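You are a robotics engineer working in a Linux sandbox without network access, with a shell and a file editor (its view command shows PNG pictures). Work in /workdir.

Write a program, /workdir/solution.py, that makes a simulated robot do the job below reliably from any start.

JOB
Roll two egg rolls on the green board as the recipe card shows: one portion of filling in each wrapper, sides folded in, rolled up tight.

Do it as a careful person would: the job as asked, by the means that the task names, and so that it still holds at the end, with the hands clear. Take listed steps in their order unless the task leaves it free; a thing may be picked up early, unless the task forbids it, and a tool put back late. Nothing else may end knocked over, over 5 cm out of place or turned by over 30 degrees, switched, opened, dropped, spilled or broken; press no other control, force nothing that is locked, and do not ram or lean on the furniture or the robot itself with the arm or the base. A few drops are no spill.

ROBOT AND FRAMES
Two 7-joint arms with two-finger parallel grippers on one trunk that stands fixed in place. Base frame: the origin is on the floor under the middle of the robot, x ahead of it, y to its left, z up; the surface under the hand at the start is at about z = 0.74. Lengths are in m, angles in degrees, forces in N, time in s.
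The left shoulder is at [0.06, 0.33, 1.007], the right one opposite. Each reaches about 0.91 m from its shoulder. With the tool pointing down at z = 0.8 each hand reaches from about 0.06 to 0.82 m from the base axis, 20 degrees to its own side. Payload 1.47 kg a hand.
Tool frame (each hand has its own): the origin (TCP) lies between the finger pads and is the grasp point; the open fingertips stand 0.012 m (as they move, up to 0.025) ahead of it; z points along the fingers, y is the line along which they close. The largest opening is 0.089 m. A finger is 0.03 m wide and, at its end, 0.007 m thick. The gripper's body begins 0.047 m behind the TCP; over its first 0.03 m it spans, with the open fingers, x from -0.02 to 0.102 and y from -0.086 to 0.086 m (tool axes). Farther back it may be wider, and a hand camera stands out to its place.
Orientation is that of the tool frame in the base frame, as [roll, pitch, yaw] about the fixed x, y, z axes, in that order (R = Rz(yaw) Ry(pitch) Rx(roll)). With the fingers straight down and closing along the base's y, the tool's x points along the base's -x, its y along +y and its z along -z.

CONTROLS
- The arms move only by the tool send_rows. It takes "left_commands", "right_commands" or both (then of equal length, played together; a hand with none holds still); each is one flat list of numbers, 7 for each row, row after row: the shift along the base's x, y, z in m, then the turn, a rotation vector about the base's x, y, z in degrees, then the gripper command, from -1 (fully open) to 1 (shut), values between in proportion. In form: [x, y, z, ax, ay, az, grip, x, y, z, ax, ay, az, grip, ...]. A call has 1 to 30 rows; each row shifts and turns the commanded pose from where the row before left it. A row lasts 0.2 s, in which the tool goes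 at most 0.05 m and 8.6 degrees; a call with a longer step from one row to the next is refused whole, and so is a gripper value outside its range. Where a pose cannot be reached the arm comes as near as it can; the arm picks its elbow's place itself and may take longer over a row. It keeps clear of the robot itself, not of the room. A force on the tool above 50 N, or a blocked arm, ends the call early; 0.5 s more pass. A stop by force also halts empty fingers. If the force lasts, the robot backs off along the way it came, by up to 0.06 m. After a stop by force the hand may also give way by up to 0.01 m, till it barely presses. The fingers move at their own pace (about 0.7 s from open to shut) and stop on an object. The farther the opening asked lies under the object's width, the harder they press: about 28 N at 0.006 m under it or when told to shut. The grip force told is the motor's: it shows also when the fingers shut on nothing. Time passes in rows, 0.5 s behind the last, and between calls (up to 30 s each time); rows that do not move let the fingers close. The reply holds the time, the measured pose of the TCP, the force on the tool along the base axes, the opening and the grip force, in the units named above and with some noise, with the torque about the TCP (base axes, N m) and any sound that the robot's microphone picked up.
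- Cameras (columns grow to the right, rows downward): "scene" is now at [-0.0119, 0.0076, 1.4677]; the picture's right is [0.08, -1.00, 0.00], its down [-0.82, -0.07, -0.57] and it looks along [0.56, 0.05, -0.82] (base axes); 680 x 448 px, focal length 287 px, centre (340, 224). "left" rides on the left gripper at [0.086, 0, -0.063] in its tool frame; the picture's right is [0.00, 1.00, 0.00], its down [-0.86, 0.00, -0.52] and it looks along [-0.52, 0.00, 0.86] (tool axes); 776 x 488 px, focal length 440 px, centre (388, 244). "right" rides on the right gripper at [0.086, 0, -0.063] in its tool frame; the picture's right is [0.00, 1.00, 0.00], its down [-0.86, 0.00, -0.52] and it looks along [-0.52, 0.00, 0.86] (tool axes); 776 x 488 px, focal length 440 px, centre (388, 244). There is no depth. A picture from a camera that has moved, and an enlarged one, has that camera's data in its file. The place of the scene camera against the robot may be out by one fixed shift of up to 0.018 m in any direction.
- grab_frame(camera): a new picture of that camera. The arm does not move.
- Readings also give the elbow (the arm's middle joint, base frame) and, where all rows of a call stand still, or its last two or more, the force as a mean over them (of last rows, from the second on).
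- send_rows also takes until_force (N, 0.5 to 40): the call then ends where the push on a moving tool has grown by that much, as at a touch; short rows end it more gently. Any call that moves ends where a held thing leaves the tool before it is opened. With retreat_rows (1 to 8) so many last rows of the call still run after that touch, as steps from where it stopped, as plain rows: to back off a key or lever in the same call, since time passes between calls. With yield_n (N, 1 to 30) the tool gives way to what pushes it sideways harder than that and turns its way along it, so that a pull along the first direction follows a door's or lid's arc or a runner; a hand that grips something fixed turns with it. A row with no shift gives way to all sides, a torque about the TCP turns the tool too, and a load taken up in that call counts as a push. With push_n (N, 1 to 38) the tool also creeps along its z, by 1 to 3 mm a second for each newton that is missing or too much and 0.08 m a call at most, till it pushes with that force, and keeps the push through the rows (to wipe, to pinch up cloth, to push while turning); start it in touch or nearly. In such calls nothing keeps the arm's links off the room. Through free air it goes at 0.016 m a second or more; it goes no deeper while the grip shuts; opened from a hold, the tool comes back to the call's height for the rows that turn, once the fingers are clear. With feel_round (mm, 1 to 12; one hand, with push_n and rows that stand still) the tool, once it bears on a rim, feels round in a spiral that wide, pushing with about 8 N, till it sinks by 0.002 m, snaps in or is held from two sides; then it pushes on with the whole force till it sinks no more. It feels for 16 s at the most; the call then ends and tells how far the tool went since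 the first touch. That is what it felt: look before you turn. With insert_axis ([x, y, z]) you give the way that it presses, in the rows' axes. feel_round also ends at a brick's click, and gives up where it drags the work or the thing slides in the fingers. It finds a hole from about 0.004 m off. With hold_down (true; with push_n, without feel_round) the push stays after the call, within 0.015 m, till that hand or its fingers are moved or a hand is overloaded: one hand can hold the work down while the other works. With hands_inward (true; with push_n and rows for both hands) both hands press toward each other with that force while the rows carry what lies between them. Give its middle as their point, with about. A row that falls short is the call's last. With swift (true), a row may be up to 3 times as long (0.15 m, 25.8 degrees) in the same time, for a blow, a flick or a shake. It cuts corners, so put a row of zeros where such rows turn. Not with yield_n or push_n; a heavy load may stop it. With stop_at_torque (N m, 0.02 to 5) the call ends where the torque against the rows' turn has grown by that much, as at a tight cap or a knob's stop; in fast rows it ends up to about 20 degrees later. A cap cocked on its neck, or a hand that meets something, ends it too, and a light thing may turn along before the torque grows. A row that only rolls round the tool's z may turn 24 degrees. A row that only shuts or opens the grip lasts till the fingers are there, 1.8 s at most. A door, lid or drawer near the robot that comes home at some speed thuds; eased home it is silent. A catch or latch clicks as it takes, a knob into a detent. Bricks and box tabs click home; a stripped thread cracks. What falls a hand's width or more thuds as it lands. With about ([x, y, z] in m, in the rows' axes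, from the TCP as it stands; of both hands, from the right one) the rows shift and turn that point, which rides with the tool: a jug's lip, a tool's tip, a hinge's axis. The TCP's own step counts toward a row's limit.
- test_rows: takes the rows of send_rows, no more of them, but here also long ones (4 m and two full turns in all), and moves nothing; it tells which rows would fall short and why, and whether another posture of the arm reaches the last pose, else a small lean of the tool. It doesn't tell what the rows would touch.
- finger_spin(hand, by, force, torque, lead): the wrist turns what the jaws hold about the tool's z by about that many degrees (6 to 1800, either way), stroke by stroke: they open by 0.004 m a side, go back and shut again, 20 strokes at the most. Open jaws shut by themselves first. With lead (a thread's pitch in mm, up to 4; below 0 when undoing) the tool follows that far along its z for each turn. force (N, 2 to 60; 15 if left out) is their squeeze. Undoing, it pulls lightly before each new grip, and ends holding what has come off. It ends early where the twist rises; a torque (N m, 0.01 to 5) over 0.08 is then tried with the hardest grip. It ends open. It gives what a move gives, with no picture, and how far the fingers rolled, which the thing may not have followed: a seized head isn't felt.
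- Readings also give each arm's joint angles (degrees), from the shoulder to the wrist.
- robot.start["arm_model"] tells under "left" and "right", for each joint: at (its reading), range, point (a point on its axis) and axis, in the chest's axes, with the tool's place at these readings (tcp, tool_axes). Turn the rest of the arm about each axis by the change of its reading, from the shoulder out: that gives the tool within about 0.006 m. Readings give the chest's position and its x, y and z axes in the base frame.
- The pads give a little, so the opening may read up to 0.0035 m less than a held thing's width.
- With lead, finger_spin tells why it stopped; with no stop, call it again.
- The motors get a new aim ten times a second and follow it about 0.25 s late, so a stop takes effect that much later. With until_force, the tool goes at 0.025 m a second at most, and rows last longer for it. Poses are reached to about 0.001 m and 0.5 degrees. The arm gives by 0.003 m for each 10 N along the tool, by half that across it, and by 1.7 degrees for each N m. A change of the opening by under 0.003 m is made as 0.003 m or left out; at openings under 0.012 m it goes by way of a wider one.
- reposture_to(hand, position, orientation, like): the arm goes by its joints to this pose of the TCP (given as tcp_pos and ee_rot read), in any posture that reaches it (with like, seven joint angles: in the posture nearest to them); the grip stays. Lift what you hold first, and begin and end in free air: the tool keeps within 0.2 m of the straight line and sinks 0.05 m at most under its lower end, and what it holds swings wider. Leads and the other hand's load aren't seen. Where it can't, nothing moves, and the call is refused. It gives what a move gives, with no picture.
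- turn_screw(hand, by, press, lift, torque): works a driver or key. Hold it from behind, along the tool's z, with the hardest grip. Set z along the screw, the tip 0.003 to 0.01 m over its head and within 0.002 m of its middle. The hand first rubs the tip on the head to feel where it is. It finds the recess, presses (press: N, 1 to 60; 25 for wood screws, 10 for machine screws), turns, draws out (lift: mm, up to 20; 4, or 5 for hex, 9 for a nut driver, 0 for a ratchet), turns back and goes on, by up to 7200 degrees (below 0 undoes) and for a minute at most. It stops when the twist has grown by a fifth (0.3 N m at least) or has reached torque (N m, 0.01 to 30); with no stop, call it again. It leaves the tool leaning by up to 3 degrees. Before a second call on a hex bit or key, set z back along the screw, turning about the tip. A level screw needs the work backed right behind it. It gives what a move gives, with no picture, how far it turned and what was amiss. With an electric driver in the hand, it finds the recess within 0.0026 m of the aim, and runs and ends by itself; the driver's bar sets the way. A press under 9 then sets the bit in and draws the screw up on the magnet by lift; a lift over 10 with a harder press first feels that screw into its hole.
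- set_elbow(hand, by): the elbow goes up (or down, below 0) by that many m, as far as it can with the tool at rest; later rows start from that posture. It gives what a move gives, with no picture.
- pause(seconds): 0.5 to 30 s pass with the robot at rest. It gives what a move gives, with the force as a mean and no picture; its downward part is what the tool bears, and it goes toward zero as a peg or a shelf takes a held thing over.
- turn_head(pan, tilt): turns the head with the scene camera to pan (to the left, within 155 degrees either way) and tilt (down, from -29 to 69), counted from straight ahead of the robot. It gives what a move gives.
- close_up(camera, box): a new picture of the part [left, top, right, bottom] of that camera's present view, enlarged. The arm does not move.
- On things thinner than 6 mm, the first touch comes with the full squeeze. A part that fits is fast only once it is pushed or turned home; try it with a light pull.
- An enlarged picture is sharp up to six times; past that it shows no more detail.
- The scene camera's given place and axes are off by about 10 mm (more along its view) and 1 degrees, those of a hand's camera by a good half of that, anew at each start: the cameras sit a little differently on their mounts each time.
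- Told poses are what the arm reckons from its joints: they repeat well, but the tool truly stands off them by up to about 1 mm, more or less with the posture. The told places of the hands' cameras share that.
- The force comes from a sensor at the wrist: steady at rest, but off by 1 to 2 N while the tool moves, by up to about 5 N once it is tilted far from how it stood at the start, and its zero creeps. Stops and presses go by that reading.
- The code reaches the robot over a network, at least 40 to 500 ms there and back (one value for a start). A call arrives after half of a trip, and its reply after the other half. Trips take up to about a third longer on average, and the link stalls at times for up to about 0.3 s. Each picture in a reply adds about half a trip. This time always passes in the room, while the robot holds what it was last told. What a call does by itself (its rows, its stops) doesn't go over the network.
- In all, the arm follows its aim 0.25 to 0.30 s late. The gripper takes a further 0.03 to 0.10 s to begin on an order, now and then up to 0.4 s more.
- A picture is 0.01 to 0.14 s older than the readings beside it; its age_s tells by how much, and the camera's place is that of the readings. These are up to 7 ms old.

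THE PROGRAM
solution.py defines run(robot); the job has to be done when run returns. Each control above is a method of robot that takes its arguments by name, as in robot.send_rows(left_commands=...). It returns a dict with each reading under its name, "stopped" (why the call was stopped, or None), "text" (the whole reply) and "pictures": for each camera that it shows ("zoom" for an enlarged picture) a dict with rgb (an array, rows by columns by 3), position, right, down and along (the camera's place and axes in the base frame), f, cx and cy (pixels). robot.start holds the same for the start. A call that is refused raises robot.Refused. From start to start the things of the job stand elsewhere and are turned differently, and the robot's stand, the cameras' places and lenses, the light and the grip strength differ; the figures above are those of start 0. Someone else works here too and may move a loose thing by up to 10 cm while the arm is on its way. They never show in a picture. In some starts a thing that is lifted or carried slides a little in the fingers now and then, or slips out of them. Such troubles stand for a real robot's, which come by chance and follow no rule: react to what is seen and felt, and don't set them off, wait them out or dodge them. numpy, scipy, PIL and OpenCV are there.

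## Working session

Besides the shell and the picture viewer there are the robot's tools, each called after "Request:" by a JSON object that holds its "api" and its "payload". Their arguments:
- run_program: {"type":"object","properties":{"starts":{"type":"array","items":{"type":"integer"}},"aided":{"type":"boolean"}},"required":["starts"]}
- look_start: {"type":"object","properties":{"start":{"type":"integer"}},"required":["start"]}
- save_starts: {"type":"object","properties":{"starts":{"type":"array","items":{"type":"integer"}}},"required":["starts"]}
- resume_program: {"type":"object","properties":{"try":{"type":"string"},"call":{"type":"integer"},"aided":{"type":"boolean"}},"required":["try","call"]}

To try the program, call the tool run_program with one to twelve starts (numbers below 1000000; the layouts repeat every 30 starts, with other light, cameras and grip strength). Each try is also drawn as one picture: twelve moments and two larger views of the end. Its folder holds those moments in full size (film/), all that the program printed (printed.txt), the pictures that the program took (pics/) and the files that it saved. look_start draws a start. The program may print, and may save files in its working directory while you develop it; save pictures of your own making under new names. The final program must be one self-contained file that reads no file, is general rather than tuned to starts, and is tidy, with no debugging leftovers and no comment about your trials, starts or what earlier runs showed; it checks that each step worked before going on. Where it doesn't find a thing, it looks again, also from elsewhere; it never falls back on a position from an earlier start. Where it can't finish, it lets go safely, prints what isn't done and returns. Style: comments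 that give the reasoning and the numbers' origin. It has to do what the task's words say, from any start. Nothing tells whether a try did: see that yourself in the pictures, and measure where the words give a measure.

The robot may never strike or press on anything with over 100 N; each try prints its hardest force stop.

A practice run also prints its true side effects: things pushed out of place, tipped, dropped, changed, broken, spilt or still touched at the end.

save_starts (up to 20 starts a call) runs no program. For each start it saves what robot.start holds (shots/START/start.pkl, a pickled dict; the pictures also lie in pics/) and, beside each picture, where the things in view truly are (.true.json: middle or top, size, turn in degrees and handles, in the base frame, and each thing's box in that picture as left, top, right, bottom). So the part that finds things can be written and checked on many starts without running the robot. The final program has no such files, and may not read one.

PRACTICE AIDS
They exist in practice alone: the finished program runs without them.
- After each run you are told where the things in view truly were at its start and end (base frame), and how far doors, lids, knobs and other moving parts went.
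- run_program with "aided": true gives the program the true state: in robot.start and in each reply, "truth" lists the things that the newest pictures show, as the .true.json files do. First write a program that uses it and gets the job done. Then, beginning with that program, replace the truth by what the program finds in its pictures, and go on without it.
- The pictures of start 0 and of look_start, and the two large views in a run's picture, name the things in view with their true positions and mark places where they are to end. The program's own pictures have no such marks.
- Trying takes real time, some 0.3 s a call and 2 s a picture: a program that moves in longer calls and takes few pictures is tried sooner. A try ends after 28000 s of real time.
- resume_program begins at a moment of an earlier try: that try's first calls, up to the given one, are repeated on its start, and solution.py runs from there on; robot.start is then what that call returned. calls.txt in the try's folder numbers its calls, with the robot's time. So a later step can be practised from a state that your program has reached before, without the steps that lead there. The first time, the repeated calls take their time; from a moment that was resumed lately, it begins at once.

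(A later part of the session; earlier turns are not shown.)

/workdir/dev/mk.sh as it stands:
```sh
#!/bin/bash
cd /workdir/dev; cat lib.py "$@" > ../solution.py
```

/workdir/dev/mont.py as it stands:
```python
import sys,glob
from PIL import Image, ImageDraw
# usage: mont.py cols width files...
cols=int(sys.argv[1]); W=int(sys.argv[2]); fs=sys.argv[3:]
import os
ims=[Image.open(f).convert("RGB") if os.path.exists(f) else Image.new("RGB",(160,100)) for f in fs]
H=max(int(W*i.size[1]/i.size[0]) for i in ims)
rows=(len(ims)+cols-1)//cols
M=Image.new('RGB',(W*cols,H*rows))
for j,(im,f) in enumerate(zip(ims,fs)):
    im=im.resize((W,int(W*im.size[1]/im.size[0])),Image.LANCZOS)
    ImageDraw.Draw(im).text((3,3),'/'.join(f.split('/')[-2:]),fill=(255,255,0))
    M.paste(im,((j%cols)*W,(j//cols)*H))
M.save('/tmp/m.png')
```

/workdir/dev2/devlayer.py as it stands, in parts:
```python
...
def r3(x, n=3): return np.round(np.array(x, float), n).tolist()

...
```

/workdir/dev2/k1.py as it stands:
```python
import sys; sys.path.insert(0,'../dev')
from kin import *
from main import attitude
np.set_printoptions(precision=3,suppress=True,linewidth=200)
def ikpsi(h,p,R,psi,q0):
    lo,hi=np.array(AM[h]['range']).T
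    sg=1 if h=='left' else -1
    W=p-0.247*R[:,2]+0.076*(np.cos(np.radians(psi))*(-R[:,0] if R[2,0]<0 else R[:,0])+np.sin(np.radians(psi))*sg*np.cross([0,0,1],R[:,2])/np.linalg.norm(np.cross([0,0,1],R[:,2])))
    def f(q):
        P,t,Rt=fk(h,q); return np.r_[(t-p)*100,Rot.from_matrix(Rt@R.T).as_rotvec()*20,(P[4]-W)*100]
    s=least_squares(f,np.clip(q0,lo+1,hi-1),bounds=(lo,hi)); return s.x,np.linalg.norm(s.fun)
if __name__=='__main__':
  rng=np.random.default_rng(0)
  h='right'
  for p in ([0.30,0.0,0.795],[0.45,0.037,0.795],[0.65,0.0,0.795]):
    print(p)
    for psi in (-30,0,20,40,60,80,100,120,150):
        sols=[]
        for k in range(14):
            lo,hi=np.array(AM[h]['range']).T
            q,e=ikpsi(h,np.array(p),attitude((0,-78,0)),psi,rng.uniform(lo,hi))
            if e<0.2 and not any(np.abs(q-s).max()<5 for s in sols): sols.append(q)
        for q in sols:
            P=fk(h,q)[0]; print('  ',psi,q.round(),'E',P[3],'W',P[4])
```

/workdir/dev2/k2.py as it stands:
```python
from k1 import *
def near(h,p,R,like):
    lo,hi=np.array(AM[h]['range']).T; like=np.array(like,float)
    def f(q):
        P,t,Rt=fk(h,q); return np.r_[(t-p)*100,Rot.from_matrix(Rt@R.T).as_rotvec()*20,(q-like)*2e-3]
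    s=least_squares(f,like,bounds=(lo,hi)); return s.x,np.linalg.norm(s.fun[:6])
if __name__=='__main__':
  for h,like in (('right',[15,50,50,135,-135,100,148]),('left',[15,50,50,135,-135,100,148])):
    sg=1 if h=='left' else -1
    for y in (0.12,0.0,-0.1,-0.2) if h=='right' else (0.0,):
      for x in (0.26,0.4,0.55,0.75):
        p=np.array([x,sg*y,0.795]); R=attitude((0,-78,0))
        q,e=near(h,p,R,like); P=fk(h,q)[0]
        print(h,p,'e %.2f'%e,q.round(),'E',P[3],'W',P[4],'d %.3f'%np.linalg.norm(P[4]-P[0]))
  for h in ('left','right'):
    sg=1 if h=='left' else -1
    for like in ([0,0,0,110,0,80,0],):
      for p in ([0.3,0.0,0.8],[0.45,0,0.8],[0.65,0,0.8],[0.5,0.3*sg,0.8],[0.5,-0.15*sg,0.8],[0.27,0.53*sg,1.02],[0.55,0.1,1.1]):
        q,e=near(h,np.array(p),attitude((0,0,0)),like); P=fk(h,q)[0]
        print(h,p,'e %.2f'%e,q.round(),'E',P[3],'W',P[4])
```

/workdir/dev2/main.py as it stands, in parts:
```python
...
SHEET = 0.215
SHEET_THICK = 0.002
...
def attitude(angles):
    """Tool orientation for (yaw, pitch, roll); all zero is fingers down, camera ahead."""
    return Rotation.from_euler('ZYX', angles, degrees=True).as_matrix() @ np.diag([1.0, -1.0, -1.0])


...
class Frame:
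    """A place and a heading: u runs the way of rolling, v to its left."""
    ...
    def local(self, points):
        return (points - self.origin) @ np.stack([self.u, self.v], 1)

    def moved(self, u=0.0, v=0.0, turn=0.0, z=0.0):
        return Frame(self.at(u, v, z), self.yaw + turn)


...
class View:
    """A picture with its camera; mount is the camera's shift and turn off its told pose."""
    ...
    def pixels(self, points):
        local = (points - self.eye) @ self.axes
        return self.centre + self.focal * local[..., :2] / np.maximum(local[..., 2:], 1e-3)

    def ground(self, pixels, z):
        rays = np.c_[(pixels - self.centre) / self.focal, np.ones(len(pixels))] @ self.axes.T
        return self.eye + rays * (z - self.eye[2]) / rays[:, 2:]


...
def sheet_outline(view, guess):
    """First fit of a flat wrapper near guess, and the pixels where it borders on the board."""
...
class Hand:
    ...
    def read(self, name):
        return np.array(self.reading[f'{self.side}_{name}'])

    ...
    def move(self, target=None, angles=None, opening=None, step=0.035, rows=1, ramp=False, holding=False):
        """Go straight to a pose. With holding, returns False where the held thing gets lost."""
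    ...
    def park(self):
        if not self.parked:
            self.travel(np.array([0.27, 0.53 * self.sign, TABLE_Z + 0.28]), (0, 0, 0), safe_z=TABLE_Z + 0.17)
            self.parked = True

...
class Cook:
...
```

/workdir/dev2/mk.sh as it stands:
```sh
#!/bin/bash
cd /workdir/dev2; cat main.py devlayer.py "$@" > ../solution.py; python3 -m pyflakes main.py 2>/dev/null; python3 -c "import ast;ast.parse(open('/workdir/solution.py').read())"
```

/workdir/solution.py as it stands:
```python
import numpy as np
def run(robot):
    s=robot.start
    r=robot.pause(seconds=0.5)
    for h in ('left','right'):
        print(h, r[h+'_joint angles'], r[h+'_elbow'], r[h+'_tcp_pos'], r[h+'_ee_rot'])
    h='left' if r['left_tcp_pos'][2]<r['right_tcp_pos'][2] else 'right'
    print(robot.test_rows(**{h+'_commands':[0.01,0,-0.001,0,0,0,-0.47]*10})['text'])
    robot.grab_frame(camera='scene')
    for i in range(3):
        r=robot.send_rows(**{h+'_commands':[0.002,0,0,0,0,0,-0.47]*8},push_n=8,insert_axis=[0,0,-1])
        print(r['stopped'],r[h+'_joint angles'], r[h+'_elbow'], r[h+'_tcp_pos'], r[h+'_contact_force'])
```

```bash
cd /workdir/runs; grep -E "^(edge|calib|==|sheet|placed|pinch|packet #[0-9]+ .01)" 032_start10/log.txt | cut -c1-170; grep -E "^(edge|calib|==|sheet|placed|pinch|packet #[0-9]+ .01)" 032_start6/log.txt | cut -c1-170; grep -h "^calib" 032_start*/log.txt | cut -c1-150; ls 032_start10/pics/*.png | tail -12
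```

```text
calibrated #13 miss 0.0006 z 0.7523 err [-0.0011, 0.0007] mount [0.0022, 0.0049, -0.0016, -0.0077, 0.0011, -0.0049]
calibrated #20 miss 0.0006 z 0.7523 err [-0.0009, 0.0008] mount [0.0018, 0.0031, -0.0009, 0.0174, -0.002, 0.0006]
sheet #23 miss 0.0008 z 0.7523 err [-0.0009, 0.0001]
sheet #38 miss 0.0012 z 0.7523 err [-0.0008, 0.0003]
sheet #53 miss 0.0015 z 0.7523 err [-0.0005, -0.0005]
placed #53 err [-0.0012, -0.0004] yawerr -1.9 tilt 0 off [0.0026, 0.0006] skew 1.8
sheet #56 miss 0.0005 z 0.7523 err [-0.0009, 0.0003]
sheet #65 miss 0.0005 z 0.7523 err [-0.0009, 0.0008]
sheet #80 miss 0.0005 z 0.7523 err [-0.0009, 0.0003]
placed #80 err [-0.0021, -0.0002] yawerr -0.2 tilt 0 off [0.0009, 0.0015] skew -0.9
== R left
edge #83 side=-1 edge=[-0.107 -0.107 -0.107 -0.107 -0.107 -0.107 -0.107 -0.107]
pinch #89 w 0.0027 g 24.6
edge #95 side=-1 edge=[-0.053 -0.054 -0.055 -0.055 -0.055 -0.055 -0.055 -0.055]
edge #95 side=1 edge=[0.105 0.105 0.104 0.104 0.104 0.104 0.104 0.105]
pinch #101 w 0.0027 g 25.8
edge #107 side=1 edge=[0.052 0.051 0.051 0.051 0.051 0.05  0.049 0.047]
packet #107 R01 at [-0.113, -0.129] yaw -5.7 L 0.222 W 0.103 tail -0.001 pink [0.036, 0.058] n749 | core [0.043, 0.001] skew -0 tilt 0 | far [0.216, -0.0] top 0.049 open 
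== L left
edge #281 side=-1 edge=[-0.108 -0.107 -0.107 -0.107 -0.107 -0.107 -0.107 -0.107]
pinch #287 w 0.0032 g 4.4
edge #293 side=-1 edge=[-0.054 -0.055 -0.055 -0.055 -0.055 -0.055 -0.055 -0.054]
edge #293 side=1 edge=[0.134 0.134 0.134 0.104 0.104 0.104 0.104 0.104]
pinch #299 w 0.0027 g 25.8
edge #305 side=1 edge=[0.055 0.055 0.054 0.053 0.052 0.051 0.051 0.05 ]
packet #305 L01 at [-0.102, 0.14] yaw -12.8 L 0.210 W 0.116 tail -0.002 pink [0.016, 0.043] n1073 | core [0.028, -0.004] skew 8 tilt 0 | far [0.188, -0.009] top 0.050 ope
calibrated #13 miss 0.0007 z 0.7523 err [0.0007, 0.0004] mount [-0.0004, 0.0004, -0.0016, 0.0, -0.0171, 0.0573]
calibrated #20 miss 0.0006 z 0.7523 err [0.0012, -0.0015] mount [-0.0045, -0.002, -0.0048, 0.0075, -0.0041, -0.0022]
sheet #23 miss 0.0005 z 0.7523 err [0.0007, 0.0009]
sheet #36 miss 0.0005 z 0.7523 err [0.0007, 0.0004]
sheet #51 miss 0.0005 z 0.7523 err [0.0007, -0.0001]
placed #51 err [-0.0005, -0.0049] yawerr 1.9 tilt 0 off [0.0004, 0.001] skew -0.9
sheet #54 miss 0.0005 z 0.7523 err [0.0012, 0.0]
sheet #69 miss 0.0005 z 0.7523 err [0.0011, -0.0005]
placed #69 err [-0.0004, -0.0018] yawerr -1.0 tilt 0 off [0.0005, 0.0005] skew 0.0
== R left
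edge #72 side=-1 edge=[-0.104 -0.105 -0.106 -0.107 -0.108 -0.109 -0.11  -0.111]
pinch #78 w 0.0027 g 20.7
edge #84 side=-1 edge=[-0.044 -0.048 -0.051 -0.054 -0.056 -0.058 -0.059 -0.061]
edge #84 side=1 edge=[0.109 0.108 0.107 0.106 0.105 0.104 0.103 0.102]
pinch #90 w 0.0027 g 25.8
edge #96 side=1 edge=[0.055 0.054 0.052 0.051 0.05  0.049 0.047 0.045]
packet #96 R01 at [-0.1, -0.117] yaw -8.9 L 0.208 W 0.107 tail -0.003 pink [0.018, 0.039] n908 | core [0.03, -0.002] skew 8 tilt 0 | far [0.205, -0.001] top 0.054 open 0.
== L left
edge #135 side=-1 edge=[-0.107 -0.107 -0.107 -0.107 -0.107 -0.107 -0.107 -0.107]
pinch #141 w 0.0027 g 22.3
edge #147 side=-1 edge=[-0.051 -0.053 -0.054 -0.054 -0.055 -0.056 -0.056 -0.056]
edge #147 side=1 edge=[0.106 0.106 0.106 0.106 0.106 0.105 0.105 0.105]
pinch #153 w 0.0027 g 26.3
edge #159 side=1 edge=[0.057 0.055 0.054 0.054 0.052 0.05  0.048 0.047]
packet #159 L01 at [-0.1, 0.131] yaw -5.5 L 0.206 W 0.105 tail -0.002 pink [0.014, 0.036] n603 | core [0.024, -0.006] skew 2 tilt 1 | far [0.201, -0.0] top 0.053 open 0.5
calibrated #13 miss 0.0005 z 0.7525 err [-0.0, 0.0015] mount [-0.0004, 0.0017, -0.0011, 0.0056, -0.0023, 0.0061]
calibrated #20 miss 0.0006 z 0.7525 err [0.0001, 0.0012] mount [-0.0025, 0.0062, 0.0045, 0.002, 0.01, -0.0042]
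calibrated #13 miss 0.0007 z 0.7522 err [0.0007, 0.0007] mount [0.0002, 0.0001, -0.0022, 0.0072, 0.0023, -0.0028]
calibrated #20 miss 0.0006 z 0.7522 err [0.0023, 0.0008] mount [0.0028, 0.0048, -0.0004, 0.0047, -0.0047, -0.0126]
calibrated #13 miss 0.0006 z 0.7523 err [-0.0011, 0.0007] mount [0.0022, 0.0049, -0.0016, -0.0077, 0.0011, -0.0049]
calibrated #20 miss 0.0006 z 0.7523 err [-0.0009, 0.0008] mount [0.0018, 0.0031, -0.0009, 0.0174, -0.002, 0.0006]
calibrated #13 miss 0.0005 z 0.7520 err [-0.0003, 0.0019] mount [-0.0016, -0.0065, 0.0023, 0.001, 0.0036, -0.0006]
calibrated #20 miss 0.0006 z 0.7520 err [0.0005, -0.0002] mount [0.0008, 0.0015, -0.0028, -0.0026, 0.0047, 0.0003]
calibrated #13 miss 0.0006 z 0.7520 err [-0.0004, -0.0002] mount [0.0008, 0.0066, -0.006, 0.0054, -0.007, -0.0041]
calibrated #20 miss 0.0006 z 0.7520 err [-0.0003, 0.0008] mount [-0.0032, 0.0017, 0.001, 0.0067, -0.0114, -0.0077]
calibrated #13 miss 0.0006 z 0.7527 err [-0.0011, -0.0009] mount [0.001, 0.002, -0.0024, 0.0001, -0.0074, -0.0053]
calibrated #20 miss 0.0006 z 0.7527 err [-0.0004, -0.0012] mount [0.0011, -0.0031, -0.0073, -0.0007, 0.012, 0.011]
calibrated #13 miss 0.0007 z 0.7524 err [0.0004, 0.0004] mount [0.0004, -0.0048, 0.0035, -0.0038, -0.0103, 0.0491]
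calibrated #20 miss 0.0006 z 0.7524 err [0.0022, -0.0002] mount [-0.0054, 0.0103, -0.0013, -0.0036, -0.0006, -0.0006]
calibrated #13 miss 0.0006 z 0.7522 err [0.0005, -0.001] mount [-0.0054, 0.0016, 0.009, -0.0009, 0.0097, 0.0024]
calibrated #20 miss 0.0006 z 0.7522 err [-0.0002, -0.0024] mount [-0.0026, -0.0003, 0.0043, -0.0089, 0.0143, -0.0423]
calibrated #13 miss 0.0007 z 0.7523 err [0.0007, 0.0004] mount [-0.0004, 0.0004, -0.0016, 0.0, -0.0171, 0.0573]
calibrated #20 miss 0.0006 z 0.7523 err [0.0012, -0.0015] mount [-0.0045, -0.002, -0.0048, 0.0075, -0.0041, -0.0022]
calibrated #13 miss 0.0006 z 0.7522 err [-0.0012, 0.0032] mount [-0.0049, -0.0019, 0.0088, 0.0026, 0.0351, -0.1666]
calibrated #20 miss 0.0006 z 0.7522 err [0.0007, 0.0007] mount [-0.0025, -0.0002, -0.0009, 0.0034, -0.0059, 0.0035]
calibrated #13 miss 0.0005 z 0.7520 err [0.0005, 0.0002] mount [-0.0015, -0.0025, 0.0054, 0.0009, -0.0, -0.0003]
calibrated #20 miss 0.0007 z 0.7520 err [0.0002, -0.0005] mount [0.0004, 0.0056, 0.0122, 0.0095, 0.0024, -0.0068]
calibrated #13 miss 0.0006 z 0.7526 err [0.0001, -0.0001] mount [-0.0032, -0.0014, 0.0106, -0.0032, -0.0049, -0.0022]
calibrated #20 miss 0.0006 z 0.7526 err [0.0019, 0.0001] mount [-0.0008, -0.0012, -0.0009, 0.0009, 0.0016, 0.0091]
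032_start10/pics/317_right.png
032_start10/pics/323_left.png
032_start10/pics/336_left.png
032_start10/pics/349_left.png
032_start10/pics/378_left.png
032_start10/pics/386_left.png
032_start10/pics/388_left.png
032_start10/pics/390_left.png
032_start10/pics/392_left.png
032_start10/pics/394_left.png
032_start10/pics/396_left.png
032_start10/pics/398_left.png
```

```bash
cd /workdir/dev2; cat > t2.py <<'E'
import json,glob,sys,numpy as np,cv2
from main import *
import main
def load(f):
    p=json.load(open(f[:-4]+'.json')); p['rgb']=cv2.imread(f)[...,::-1]; return p
def truth(s):
    T=json.load(open(glob.glob(f'/workdir/shots/{s}/**/*scene*.true.json',recursive=True)[0])); T=T if isinstance(T,list) else T.get('things',T)
    W=[]
    for t in T:
        if 'wrapper' in t['name']:
            c=np.array(t['own_corners']); u=c[2]+c[3]-c[0]-c[1]
            W.append(Frame(np.r_[c.mean(0)[:2],0.7523],np.degrees(np.arctan2(u[1],u[0]))))
    return sorted(W,key=lambda f:f.origin[1])
def fit2(pictures, outlines, start, w):
    spread = np.array([0.005] * 3 + [0.01] * 3)
    def unpack(x): return start.moved(x[0], x[1], 100 * x[2]), x[3:]
    def off(x):
        frame, camera = unpack(x)
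        points = [View(picture, camera).ground(pixels, frame.origin[2] + SHEET_THICK / 2) for picture, pixels in zip(pictures, outlines)]
        return np.abs(frame.local(np.vstack(points))).max(1) - SHEET / 2
    def misses(x):
        o=off(x)/0.001
        return np.r_[o/(1+o*o)**.25*np.sqrt(w/len(o)), x[3:]/spread]
    fit = least_squares(misses, np.zeros(9), x_scale=0.01)
    return (*unpack(fit.x), np.percentile(np.abs(off(fit.x)), 75))
if __name__=='__main__':
  for s in range(12):
    try: W=truth(s)
    except Exception as e: print(s,e); continue
    for h,i in (('left',1),('right',0)):
        fs=sorted(glob.glob(f'/workdir/runs/032_start{s}/pics/*_{h}.png'))[1:4]
        V=[View(load(f)) for f in fs]; F=[sheet_outline(v,W[i]) for v in V]
        out=''
        for w in (20,60,200):
            fr,m,miss=fit2([v.picture for v in V],[f[1] for f in F],F[1][0],w)
            out+=' | %5.1f %5.1f yaw %4.1f roll %6.3f miss %.1f'%(*(W[i].local(fr.origin)*1000),fr.yaw-W[i].yaw,m[5],miss*1000)
        print(s,h[0],out)
E
python3 t2.py; python3 ../dev/mont.py 3 450 $(ls ../runs/032_start10/pics/*_left.png | tail -11 | head -3)
```

```text
0 l  |  -0.3  -1.4 yaw  0.4 roll  0.000 miss 0.6 |  -0.3  -1.4 yaw  0.4 roll  0.000 miss 0.6 |  -0.3  -1.4 yaw  0.3 roll  0.002 miss 0.6
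0 r  |   0.0  -1.6 yaw  0.4 roll  0.000 miss 0.5 |   0.0  -1.6 yaw  0.4 roll  0.000 miss 0.5 |   0.0  -1.6 yaw  0.4 roll  0.000 miss 0.5
1 l  |  -0.5  -0.4 yaw  0.2 roll  0.000 miss 0.5 |  -0.5  -0.4 yaw  0.2 roll  0.000 miss 0.5 |  -0.5  -0.4 yaw  0.2 roll  0.000 miss 0.5
1 r  |  -2.2  -1.1 yaw  0.5 roll -0.001 miss 0.6 |  -2.2  -1.1 yaw  0.6 roll -0.002 miss 0.6 |  -2.2  -1.1 yaw  0.6 roll -0.004 miss 0.6
2 l  |   0.4   0.9 yaw  0.3 roll -0.001 miss 0.7 |   0.4   1.0 yaw  0.3 roll -0.002 miss 0.7 |   0.3   1.0 yaw  0.4 roll -0.005 miss 0.7
2 r  |   0.4  -0.7 yaw  0.6 roll -0.001 miss 0.6 |   0.4  -0.7 yaw  0.6 roll -0.001 miss 0.6 |   0.4  -0.7 yaw  0.7 roll -0.002 miss 0.6
3 l  |   0.7   0.5 yaw  0.3 roll -0.000 miss 0.7 |   0.7   0.5 yaw  0.3 roll -0.001 miss 0.7 |   0.7   0.5 yaw  0.3 roll -0.000 miss 0.7
3 r  |   0.1   1.7 yaw  0.4 roll  0.001 miss 0.6 |   0.1   1.7 yaw  0.3 roll  0.002 miss 0.6 |   0.1   1.6 yaw  0.2 roll  0.004 miss 0.6
4 l  |  -0.9  -0.8 yaw  0.5 roll  0.000 miss 0.6 |  -0.9  -0.8 yaw  0.5 roll  0.001 miss 0.6 |  -0.9  -0.8 yaw  0.5 roll  0.001 miss 0.6
4 r  |  -2.2   0.4 yaw -0.0 roll -0.000 miss 0.6 |  -2.2   0.3 yaw -0.1 roll  0.000 miss 0.5 |  -2.3   0.4 yaw -0.1 roll  0.001 miss 0.5
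5 l  |  -0.4   1.5 yaw  0.1 roll  0.001 miss 0.6 |  -0.4   1.5 yaw  0.1 roll  0.002 miss 0.6 |  -0.3   1.4 yaw  0.1 roll  0.004 miss 0.5
5 r  |   0.2   1.7 yaw -0.2 roll -0.000 miss 0.7 |   0.2   1.7 yaw -0.1 roll -0.001 miss 0.7 |   0.2   1.7 yaw  0.0 roll -0.003 miss 0.7
6 l  |  -0.8   0.5 yaw  0.0 roll  0.000 miss 0.7 |  -0.8   0.5 yaw  0.0 roll  0.001 miss 0.7 |  -0.8   0.5 yaw -0.0 roll  0.002 miss 0.7
6 r  |  -1.3   0.9 yaw -0.6 roll -0.000 miss 0.6 |  -1.3   0.9 yaw -0.6 roll  0.000 miss 0.6 |  -1.3   0.9 yaw -0.7 roll  0.001 miss 0.6
7 l  |   1.2   0.2 yaw  0.2 roll -0.001 miss 0.6 |   1.2   0.1 yaw  0.2 roll -0.002 miss 0.6 |   1.2   0.0 yaw  0.3 roll -0.004 miss 0.5
7 r  |  -0.6  -0.5 yaw -0.4 roll -0.000 miss 0.6 |  -0.6  -0.5 yaw -0.4 roll -0.000 miss 0.6 |  -0.6  -0.5 yaw -0.4 roll -0.001 miss 0.6
8 l  |  -0.4  -0.3 yaw -0.1 roll  0.000 miss 0.5 |  -0.4  -0.3 yaw -0.1 roll  0.001 miss 0.5 |  -0.4  -0.3 yaw -0.2 roll  0.001 miss 0.5
8 r  |   0.2   0.3 yaw -0.4 roll -0.000 miss 0.5 |   0.1   0.4 yaw -0.4 roll -0.001 miss 0.5 |   0.1   0.4 yaw -0.3 roll -0.001 miss 0.5
9 l  |  -0.1  -0.3 yaw  0.5 roll -0.001 miss 0.5 |  -0.1  -0.2 yaw  0.5 roll -0.000 miss 0.5 |  -0.1  -0.2 yaw  0.4 roll  0.001 miss 0.5
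9 r  |  -1.7  -0.4 yaw -0.2 roll  0.001 miss 0.5 |  -1.7  -0.4 yaw -0.2 roll  0.001 miss 0.5 |  -1.8  -0.3 yaw -0.2 roll  0.002 miss 0.5
10 l  |   1.4  -1.2 yaw -0.6 roll  0.000 miss 0.6 |   1.4  -1.1 yaw -0.5 roll -0.000 miss 0.6 |   1.4  -1.1 yaw -0.5 roll -0.000 miss 0.6
10 r  |   1.1  -0.8 yaw -0.4 roll  0.000 miss 0.6 |   1.1  -0.8 yaw -0.5 roll -0.000 miss 0.6 |   1.1  -0.8 yaw -0.5 roll  0.000 miss 0.6
11 l  |   0.0  -1.5 yaw -0.1 roll -0.000 miss 0.6 |   0.0  -1.5 yaw -0.0 roll -0.000 miss 0.6 |   0.0  -1.5 yaw  0.0 roll -0.000 miss 0.6
11 r  |  -0.6   0.5 yaw -0.3 roll  0.000 miss 0.7 |  -0.6   0.5 yaw -0.3 roll  0.001 miss 0.7 |  -0.6   0.5 yaw -0.3 roll  0.001 miss 0.7
```

View /tmp/m.png

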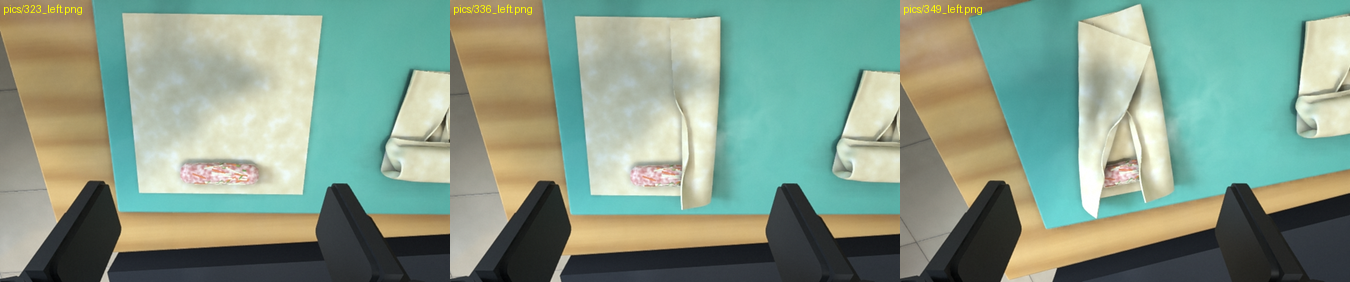

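```bash
cd /workdir/dev2; ls ../shots | tr '\n' ' '; cat > t3.py <<'E'
from t2 import *
import os
def lg(rgb): return np.log(rgb.astype(float)+4)
for d in sorted(glob.glob('/workdir/runs/032_start*'),key=lambda x:int(x.split('start')[1])):
    s=int(d.split('start')[1]); W=truth(s); out=''
    for h,i in (('left',1),('right',0),('scene',0)):
        f=sorted(glob.glob(f'{d}/pics/*_{h}.png'))[2 if h!='scene' else 1]; v=View(load(f)); im=lg(v.picture['rgb'])
        t=np.linspace(-.1,.1,40)
        def samp(P):
            px=v.pixels(P).round().astype(int); ok=(px>=0).all(1)&(px[:,0]<im.shape[1])&(px[:,1]<im.shape[0]); c=im[px[ok,1],px[ok,0]]; c=c[c[:,1]>np.log(48)]
            return np.percentile(c[:,0]-c[:,1],[5,95]),np.percentile(c[:,1]-c[:,2],[5,95])
        B=samp(np.vstack([W[i].at(t,0*t+.125),W[i].at(t,0*t-.125)])); S=samp(np.vstack([W[i].at(t*.8,0*t+.05),W[i].at(t*.8,0*t-.05)]))
        out+=' |%s B %5.2f %5.2f  %5.2f %5.2f S %5.2f %5.2f  %4.2f'%(h[0],*B[0],*B[1],*S[0],S[1].mean())
    print('%2d'%s,out)
E
python3 t3.py
```

```text
0 1 10 11 12 127 13 14 157 187 2 217 247 3 37 4 5 6 67 7 8 9 97  0  |l B -0.56 -0.41   0.13  0.22 S  0.05  0.13  0.23 |r B -0.57 -0.46   0.11  0.18 S  0.05  0.09  0.21 |s B -0.58 -0.51   0.18  0.21 S  0.07  0.11  0.24
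 1  |l B -0.64 -0.54   0.07  0.15 S -0.01  0.05  0.18 |r B -0.58 -0.49   0.10  0.23 S  0.05  0.12  0.24 |s B -0.58 -0.51   0.14  0.17 S  0.10  0.13  0.20
 2  |l B -0.52 -0.43   0.09  0.14 S  0.08  0.12  0.18 |r B -0.48 -0.38   0.10  0.16 S  0.00  0.15  0.18 |s B -0.58 -0.51   0.11  0.14 S  0.06  0.10  0.19
 3  |l B -0.52 -0.44   0.14  0.17 S  0.09  0.14  0.22 |r B -0.54 -0.44   0.12  0.17 S  0.08  0.14  0.22 |s B -0.55 -0.18   0.17  0.31 S  0.12  0.16  0.24
 4  |l B -0.54 -0.41   0.12  0.17 S  0.10  0.14  0.22 |r B -0.52 -0.44   0.11  0.16 S  0.08  0.13  0.21 |s B -0.57 -0.52   0.14  0.18 S  0.09  0.12  0.21
 5  |l B -0.63 -0.51   0.06  0.11 S  0.00  0.05  0.13 |r B -0.56 -0.44   0.09  0.14 S  0.07  0.12  0.17 |s B -0.56 -0.49   0.12  0.16 S  0.09  0.12  0.20
 6  |l B -0.57 -0.46   0.17  0.21 S  0.07  0.10  0.26 |r B -0.51 -0.42   0.14  0.17 S  0.08  0.11  0.22 |s B -0.60 -0.50   0.15  0.17 S  0.07  0.09  0.21
 7  |l B -0.54 -0.43   0.13  0.17 S  0.09  0.13  0.21 |r B -0.50 -0.43   0.14  0.18 S  0.09  0.13  0.21 |s B -0.53 -0.47   0.17  0.20 S  0.12  0.15  0.23
 8  |l B -0.57 -0.45   0.10  0.16 S  0.08  0.12  0.19 |r B -0.55 -0.46   0.13  0.17 S  0.08  0.13  0.21 |s B -0.58 -0.21   0.15  0.22 S  0.04  0.11  0.22
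 9  |l B -0.61 -0.50   0.11  0.16 S  0.04  0.09  0.17 |r B -0.61 -0.45   0.13  0.18 S  0.04  0.09  0.21 |s B  0.04  0.32   0.13  0.57 S  0.04  0.06  0.17
10  |l B -0.70 -0.52  -0.01  0.08 S -0.07  0.01  0.09 |r B -0.61 -0.47   0.04  0.08 S  0.02  0.07  0.12 |s B -0.58 -0.52   0.10  0.14 S  0.04  0.08  0.17
11  |l B -0.60 -0.41   0.08  0.17 S  0.05  0.13  0.19 |r B -0.47 -0.37   0.10  0.20 S  0.10  0.16  0.20 |s B -0.50  0.38   0.18  0.56 S  0.13  0.16  0.23
```

```bash
cd /workdir/dev2; cat > k3.py <<'E'
from k2 import *
D=[20,20,5,110,0,55,30]; F=[15,50,50,135,-135,100,148]
for pd,pf,pitch in (([0.36,0,0.95],[0.40,0,0.95],-60),([0.36,-0.05,0.93],[0.36,-0.05,0.93],-50)):
  for start in (D,[79,-35,-47,126,-25,81,40]):
    q0,e0=near('right',np.array(pd),attitude((0,0,0)),start); q1,e1=near('right',np.array(pf),attitude((0,pitch,0)),F)
    print(q0.round(),q1.round())
    for t in np.linspace(0,1,7):
        P,tcp,R=fk('right',q0+(q1-q0)*t); print('  ',tcp,'z',R[:,2].round(2),'E',P[3],'W',P[4])
E
python3 k3.py
```

```text
[ 31.  -4.  17. 124.   1.  60.  47.] [ -27.   60.  105.  145. -113.  104.  119.]
   [0.36 0.   0.95] z [-0. -0. -1.] E [ 0.08  -0.301  1.303] W [ 0.308 -0.055  1.197]
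   [ 0.331 -0.063  0.86 ] z [-0.02 -0.39 -0.92] E [ 0.125 -0.275  1.292] W [ 0.301 -0.029  1.114]
   [ 0.316 -0.111  0.814] z [ 0.09 -0.61 -0.78] E [ 0.173 -0.268  1.275] W [ 0.281 -0.019  1.052]
   [ 0.318 -0.121  0.795] z [ 0.29 -0.64 -0.71] E [ 0.219 -0.279  1.253] W [ 0.252 -0.017  1.022]
   [ 0.334 -0.092  0.8  ] z [ 0.51 -0.5  -0.7 ] E [ 0.259 -0.306  1.227] W [ 0.226 -0.022  1.024]
   [ 0.361 -0.038  0.847] z [ 0.71 -0.24 -0.67] E [ 0.288 -0.347  1.198] W [ 0.21  -0.036  1.056]
   [0.4  0.   0.95] z [ 0.87 -0.   -0.5 ] E [ 0.302 -0.398  1.166] W [ 0.205 -0.067  1.105]
[ 89.  -4. -40. 124.  -3.  60.  50.] [ -27.   60.  105.  145. -113.  104.  119.]
   [ 0.36 -0.    0.95] z [ 0.  0. -1.] E [ 0.094 -0.314  1.302] W [ 0.311 -0.059  1.197]
   [ 0.348 -0.07   0.869] z [ 0.11 -0.46 -0.88] E [ 0.102 -0.258  1.293] W [ 0.286 -0.018  1.115]
   [ 0.34  -0.131  0.812] z [ 0.25 -0.72 -0.65] E [ 0.141 -0.221  1.272] W [ 0.264 -0.005  1.024]
   [ 0.33  -0.15   0.773] z [ 0.42 -0.74 -0.52] E [ 0.196 -0.216  1.246] W [ 0.232 -0.008  0.965]
   [ 0.324 -0.114  0.758] z [ 0.58 -0.57 -0.58] E [ 0.252 -0.246  1.218] W [ 0.202 -0.013  0.961]
   [ 0.341 -0.041  0.805] z [ 0.71 -0.27 -0.65] E [ 0.292 -0.31   1.192] W [ 0.192 -0.024  1.015]
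   [0.4  0.   0.95] z [ 0.87 -0.   -0.5 ] E [ 0.302 -0.398  1.166] W [ 0.205 -0.067  1.105]
[ 29.  -9.  14. 133.   3.  56.  41.] [ -35.   73.  113.  154. -106.  109.  116.]
   [ 0.36 -0.05  0.93] z [-0. -0. -1.] E [ 0.058 -0.317  1.304] W [ 0.303 -0.1    1.177]
   [ 0.305 -0.12   0.828] z [-0.11 -0.44 -0.89] E [ 0.117 -0.283  1.295] W [ 0.295 -0.07   1.081]
   [ 0.265 -0.175  0.782] z [-0.05 -0.69 -0.72] E [ 0.18  -0.276  1.274] W [ 0.267 -0.059  1.013]
   [ 0.251 -0.186  0.764] z [ 0.14 -0.73 -0.67] E [ 0.237 -0.293  1.243] W [ 0.23  -0.055  0.986]
   [ 0.262 -0.148  0.769] z [ 0.37 -0.57 -0.74] E [ 0.281 -0.332  1.206] W [ 0.201 -0.057  1.003]
   [ 0.297 -0.085  0.818] z [ 0.57 -0.26 -0.78] E [ 0.308 -0.386  1.162] W [ 0.189 -0.075  1.052]
   [ 0.36 -0.05  0.93] z [ 0.77 -0.   -0.64] E [ 0.311 -0.449  1.113] W [ 0.192 -0.119  1.114]
[ 89. -12. -44. 133. -10.  57.  51.] [ -35.   73.  113.  154. -106.  109.  116.]
   [ 0.36 -0.05  0.93] z [-0. -0. -1.] E [ 0.096 -0.357  1.301] W [ 0.312 -0.109  1.177]
   [ 0.34  -0.128  0.853] z [ 0.11 -0.51 -0.85] E [ 0.097 -0.281  1.298] W [ 0.281 -0.061  1.096]
   [ 0.317 -0.199  0.794] z [ 0.21 -0.8  -0.57] E [ 0.142 -0.228  1.274] W [ 0.253 -0.048  0.994]
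   [ 0.286 -0.222  0.751] z [ 0.37 -0.81 -0.45] E [ 0.211 -0.22   1.238] W [ 0.209 -0.052  0.93 ]
   [ 0.26  -0.177  0.73 ] z [ 0.5  -0.64 -0.59] E [ 0.277 -0.26   1.198] W [ 0.17  -0.052  0.937]
   [ 0.274 -0.088  0.777] z [ 0.59 -0.3  -0.75] E [ 0.317 -0.342  1.157] W [ 0.167 -0.061  1.01 ]
   [ 0.36 -0.05  0.93] z [ 0.77 -0.   -0.64] E [ 0.311 -0.449  1.113] W [ 0.192 -0.119  1.114]
```

```bash
cd /workdir/dev2; cat > x_k.py <<'E'
D=[20,20,5,110,0,55,30]; F=[15,50,50,135,-135,100,148]
def run(robot):
    c=Cook(robot)
    def show(tag,h): print(tag,h.reading.get('time'),r3(h.read('joint angles'),0),'E',r3(h.read('elbow'),2),r3(h.pos))
    def rep(tag,h,p,ang,like):
        try:
            h.reading=robot.reposture_to(hand=h.side,position=list(p),orientation=Rotation.from_matrix(attitude(ang)).as_euler('xyz',degrees=True).tolist(),like=like)
            h.angles=np.array(ang,float); h.parked=False; show(tag,h); print('    ',h.reading['text'][:150].replace('\n',' '))
        except robot.Refused as e: print(tag,'refused',e)
    for h in c.hands: h.park(); show('park',h)
    h=c.hands[1]
    h.move(np.array([.36,0,.95]),(0,0,0)); show('porch',h)
    rep('direct',h,[.36,0,.95],(0,-72,0),F)
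    h.move(np.array([.36,0,.95]),(0,-72,0)); show('flat',h)
    rep('null',h,[.36,0,.95],(0,-72,0),F)
    for x,y,z,p in ((.28,0,.84,-80),(.4,0,.84,-80),(.4,0,.92,-50),(.45,.1,.84,-80),(.7,.1,.86,-80),(.6,.1,.92,-50),(.45,-.07,.84,-80),(.3,.15,.84,-80),(.36,0,.95,-72),(.36,0,.95,0)):
        try: h.move(np.array([x,y,z]),(0,p,0)); show('at %s'%p,h)
        except GiveUp as e: print(e); show('fail',h)
    rep('out',h,[.36,0,.95],(0,0,0),[-10,30,60,130,-30,70,60])
    h.move(np.array([.36,0,.95]),(0,-72,0)); show('flat',h)
    h.move(np.array([.36,0,.95]),(0,0,0)); show('down',h)
    h.park(); show('park',h)
    h.move(np.array([.36,0,.95]),(0,0,0)); show('porch',h)
    h.move(np.array([.36,0,.95]),(0,-72,0)); show('flat',h)
E
./mk.sh x_k.py
```

```text
(no output)
```

Request:
{"api": "run_program", "payload": {"starts": [1], "aided": true}}

```text
start 1: the program ran to its end; ended at 66 s after 22 calls; force stops 0; side effects: none; picture: runs/034_start1/film.png
truly, at the start (base frame, m): square wrapper middle [0.609, 0.299, 0.753], its own corners [[0.51, 0.414, 0.753], [0.494, 0.2, 0.753], [0.709, 0.184, 0.753], [0.724, 0.399, 0.753]], 100% lying open; square wrapper middle [0.591, 0.05, 0.753], its own corners [[0.492, 0.165, 0.753], [0.476, -0.05, 0.753], [0.691, -0.065, 0.753], [0.706, 0.149, 0.753]], 100% lying open; pork filling portion middle [0.604, -0.251, 0.756], turned -98.0 degrees; pork filling portion middle [0.673, -0.26, 0.756], turned -98.0 degrees; green rolling board middle [0.6, 0.175, 0.746], turned -94.0 degrees; square filling dish middle [0.639, -0.255, 0.746], turned -98.0 degrees
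truly, at the end (base frame, m): square wrapper middle [0.609, 0.299, 0.753], its own corners [[0.51, 0.414, 0.753], [0.494, 0.2, 0.753], [0.709, 0.184, 0.753], [0.724, 0.399, 0.753]], 100% lying open; square wrapper middle [0.591, 0.05, 0.753], its own corners [[0.492, 0.165, 0.753], [0.476, -0.05, 0.753], [0.691, -0.065, 0.753], [0.706, 0.149, 0.753]], 100% lying open; pork filling portion middle [0.604, -0.251, 0.756], turned -98.0 degrees; pork filling portion middle [0.673, -0.26, 0.756], turned -98.0 degrees; green rolling board middle [0.6, 0.175, 0.746], turned -94.0 degrees; square filling dish middle [0.639, -0.255, 0.746], turned -98.0 degrees
, -36.0, 140.0, -26.0, 84.0, -16.0] E [-0.13, -0.38, 1.23] [0.269, -0.531, 1.02]
porch 16.1 [30.0, -4.0, 17.0, 123.0, 2.0, 60.0, 47.0] E [0.08, -0.3, 1.3] [0.361, -0.0, 0.952]
direct 19.9 [67.0, -6.0, 6.0, 148.0, -91.0, 65.0, 140.0] E [0.06, -0.31, 1.3] [0.36, -0.0, 0.95]
     time: 19.9 left_tcp_pos: [0.2703, 0.5294, 1.0193] left_ee_rot: [-180.0, -0.1, -0.1] left_contact_force: [0.0, 0.2, -0.1] left_torque: [-0.02, -0.01, 0
flat 21.0 [67.0, -6.0, 6.0, 148.0, -92.0, 65.0, 140.0] E [0.06, -0.31, 1.3] [0.36, 0.0, 0.949]
null 22.1 [67.0, -6.0, 6.0, 148.0, -91.0, 65.0, 140.0] E [0.06, -0.31, 1.3] [0.36, -0.001, 0.95]
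     time: 22.1 left_tcp_pos: [0.2703, 0.5294, 1.0192] left_ee_rot: [-180.0, -0.1, -0.1] left_contact_force: [0.0, 0.0, -0.1] left_torque: [0.0, 0.01, 0.01
at -80 23.8 [80.0, 20.0, 12.0, 146.0, -87.0, 85.0, 165.0] E [0.08, -0.18, 1.26] [0.28, -0.0, 0.839]
at -80 25.7 [68.0, 22.0, 2.0, 142.0, -106.0, 76.0, 164.0] E [0.12, -0.18, 1.26] [0.4, 0.0, 0.84]
at -50 27.8 [58.0, -5.0, -2.0, 142.0, -79.0, 41.0, 119.0] E [0.08, -0.31, 1.3] [0.4, -0.0, 0.92]
at -80 29.5 [69.0, 33.0, -0.0, 120.0, -105.0, 71.0, 154.0] E [0.14, -0.14, 1.22] [0.449, 0.1, 0.842]
at -80 32.0 [48.0, 52.0, -7.0, 83.0, -117.0, 48.0, 143.0] E [0.24, -0.14, 1.15] [0.7, 0.1, 0.859]
at -50 34.1 [40.0, 29.0, 6.0, 99.0, -75.0, 36.0, 102.0] E [0.2, -0.21, 1.24] [0.6, 0.1, 0.92]
at -80 36.6 [54.0, 17.0, 3.0, 149.0, -121.0, 73.0, 168.0] E [0.14, -0.22, 1.27] [0.45, -0.07, 0.84]
at -80 39.1 [74.0, 37.0, 16.0, 116.0, -92.0, 89.0, 152.0] E [0.1, -0.12, 1.21] [0.3, 0.149, 0.84]
at -72 42.1 [60.0, -6.0, 13.0, 148.0, -91.0, 65.0, 140.0] E [0.06, -0.31, 1.3] [0.36, 0.001, 0.949]
at 0 45.0 [60.0, -4.0, -13.0, 124.0, -1.0, 60.0, 48.0] E [0.09, -0.31, 1.3] [0.36, -0.0, 0.95]
out 46.9 [23.0, -4.0, 24.0, 124.0, 2.0, 60.0, 47.0] E [0.08, -0.3, 1.3] [0.36, 0.001, 0.95]
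     time: 46.9 left_tcp_pos: [0.2699, 0.5294, 1.0193] left_ee_rot: [-180.0, -0.1, -0.1] left_contact_force: [0.1, -0.1, 0.2] left_torque: [0.01, 0.02, 0.0
flat 49.9 [-10.0, -37.0, 76.0, 150.0, -72.0, 32.0, 134.0] E [-0.09, -0.25, 1.25] [0.36, -0.001, 0.95]
down 53.0 [22.0, -4.0, 25.0, 124.0, 2.0, 59.0, 46.0] E [0.08, -0.3, 1.3] [0.36, 0.001, 0.95]
park 57.2 [-1.0, -46.0, -31.0, 140.0, -22.0, 82.0, -20.0] E [-0.12, -0.35, 1.24] [0.27, -0.531, 1.02]
porch 62.1 [20.0, -4.0, 27.0, 124.0, 2.0, 60.0, 46.0] E [0.08, -0.3, 1.3] [0.361, -0.001, 0.95]
flat 65.8 [-9.0, -34.0, 76.0, 149.0, -74.0, 35.0, 135.0] E [-0.08, -0.26, 1.26] [0.359, 0.001, 0.951]
```

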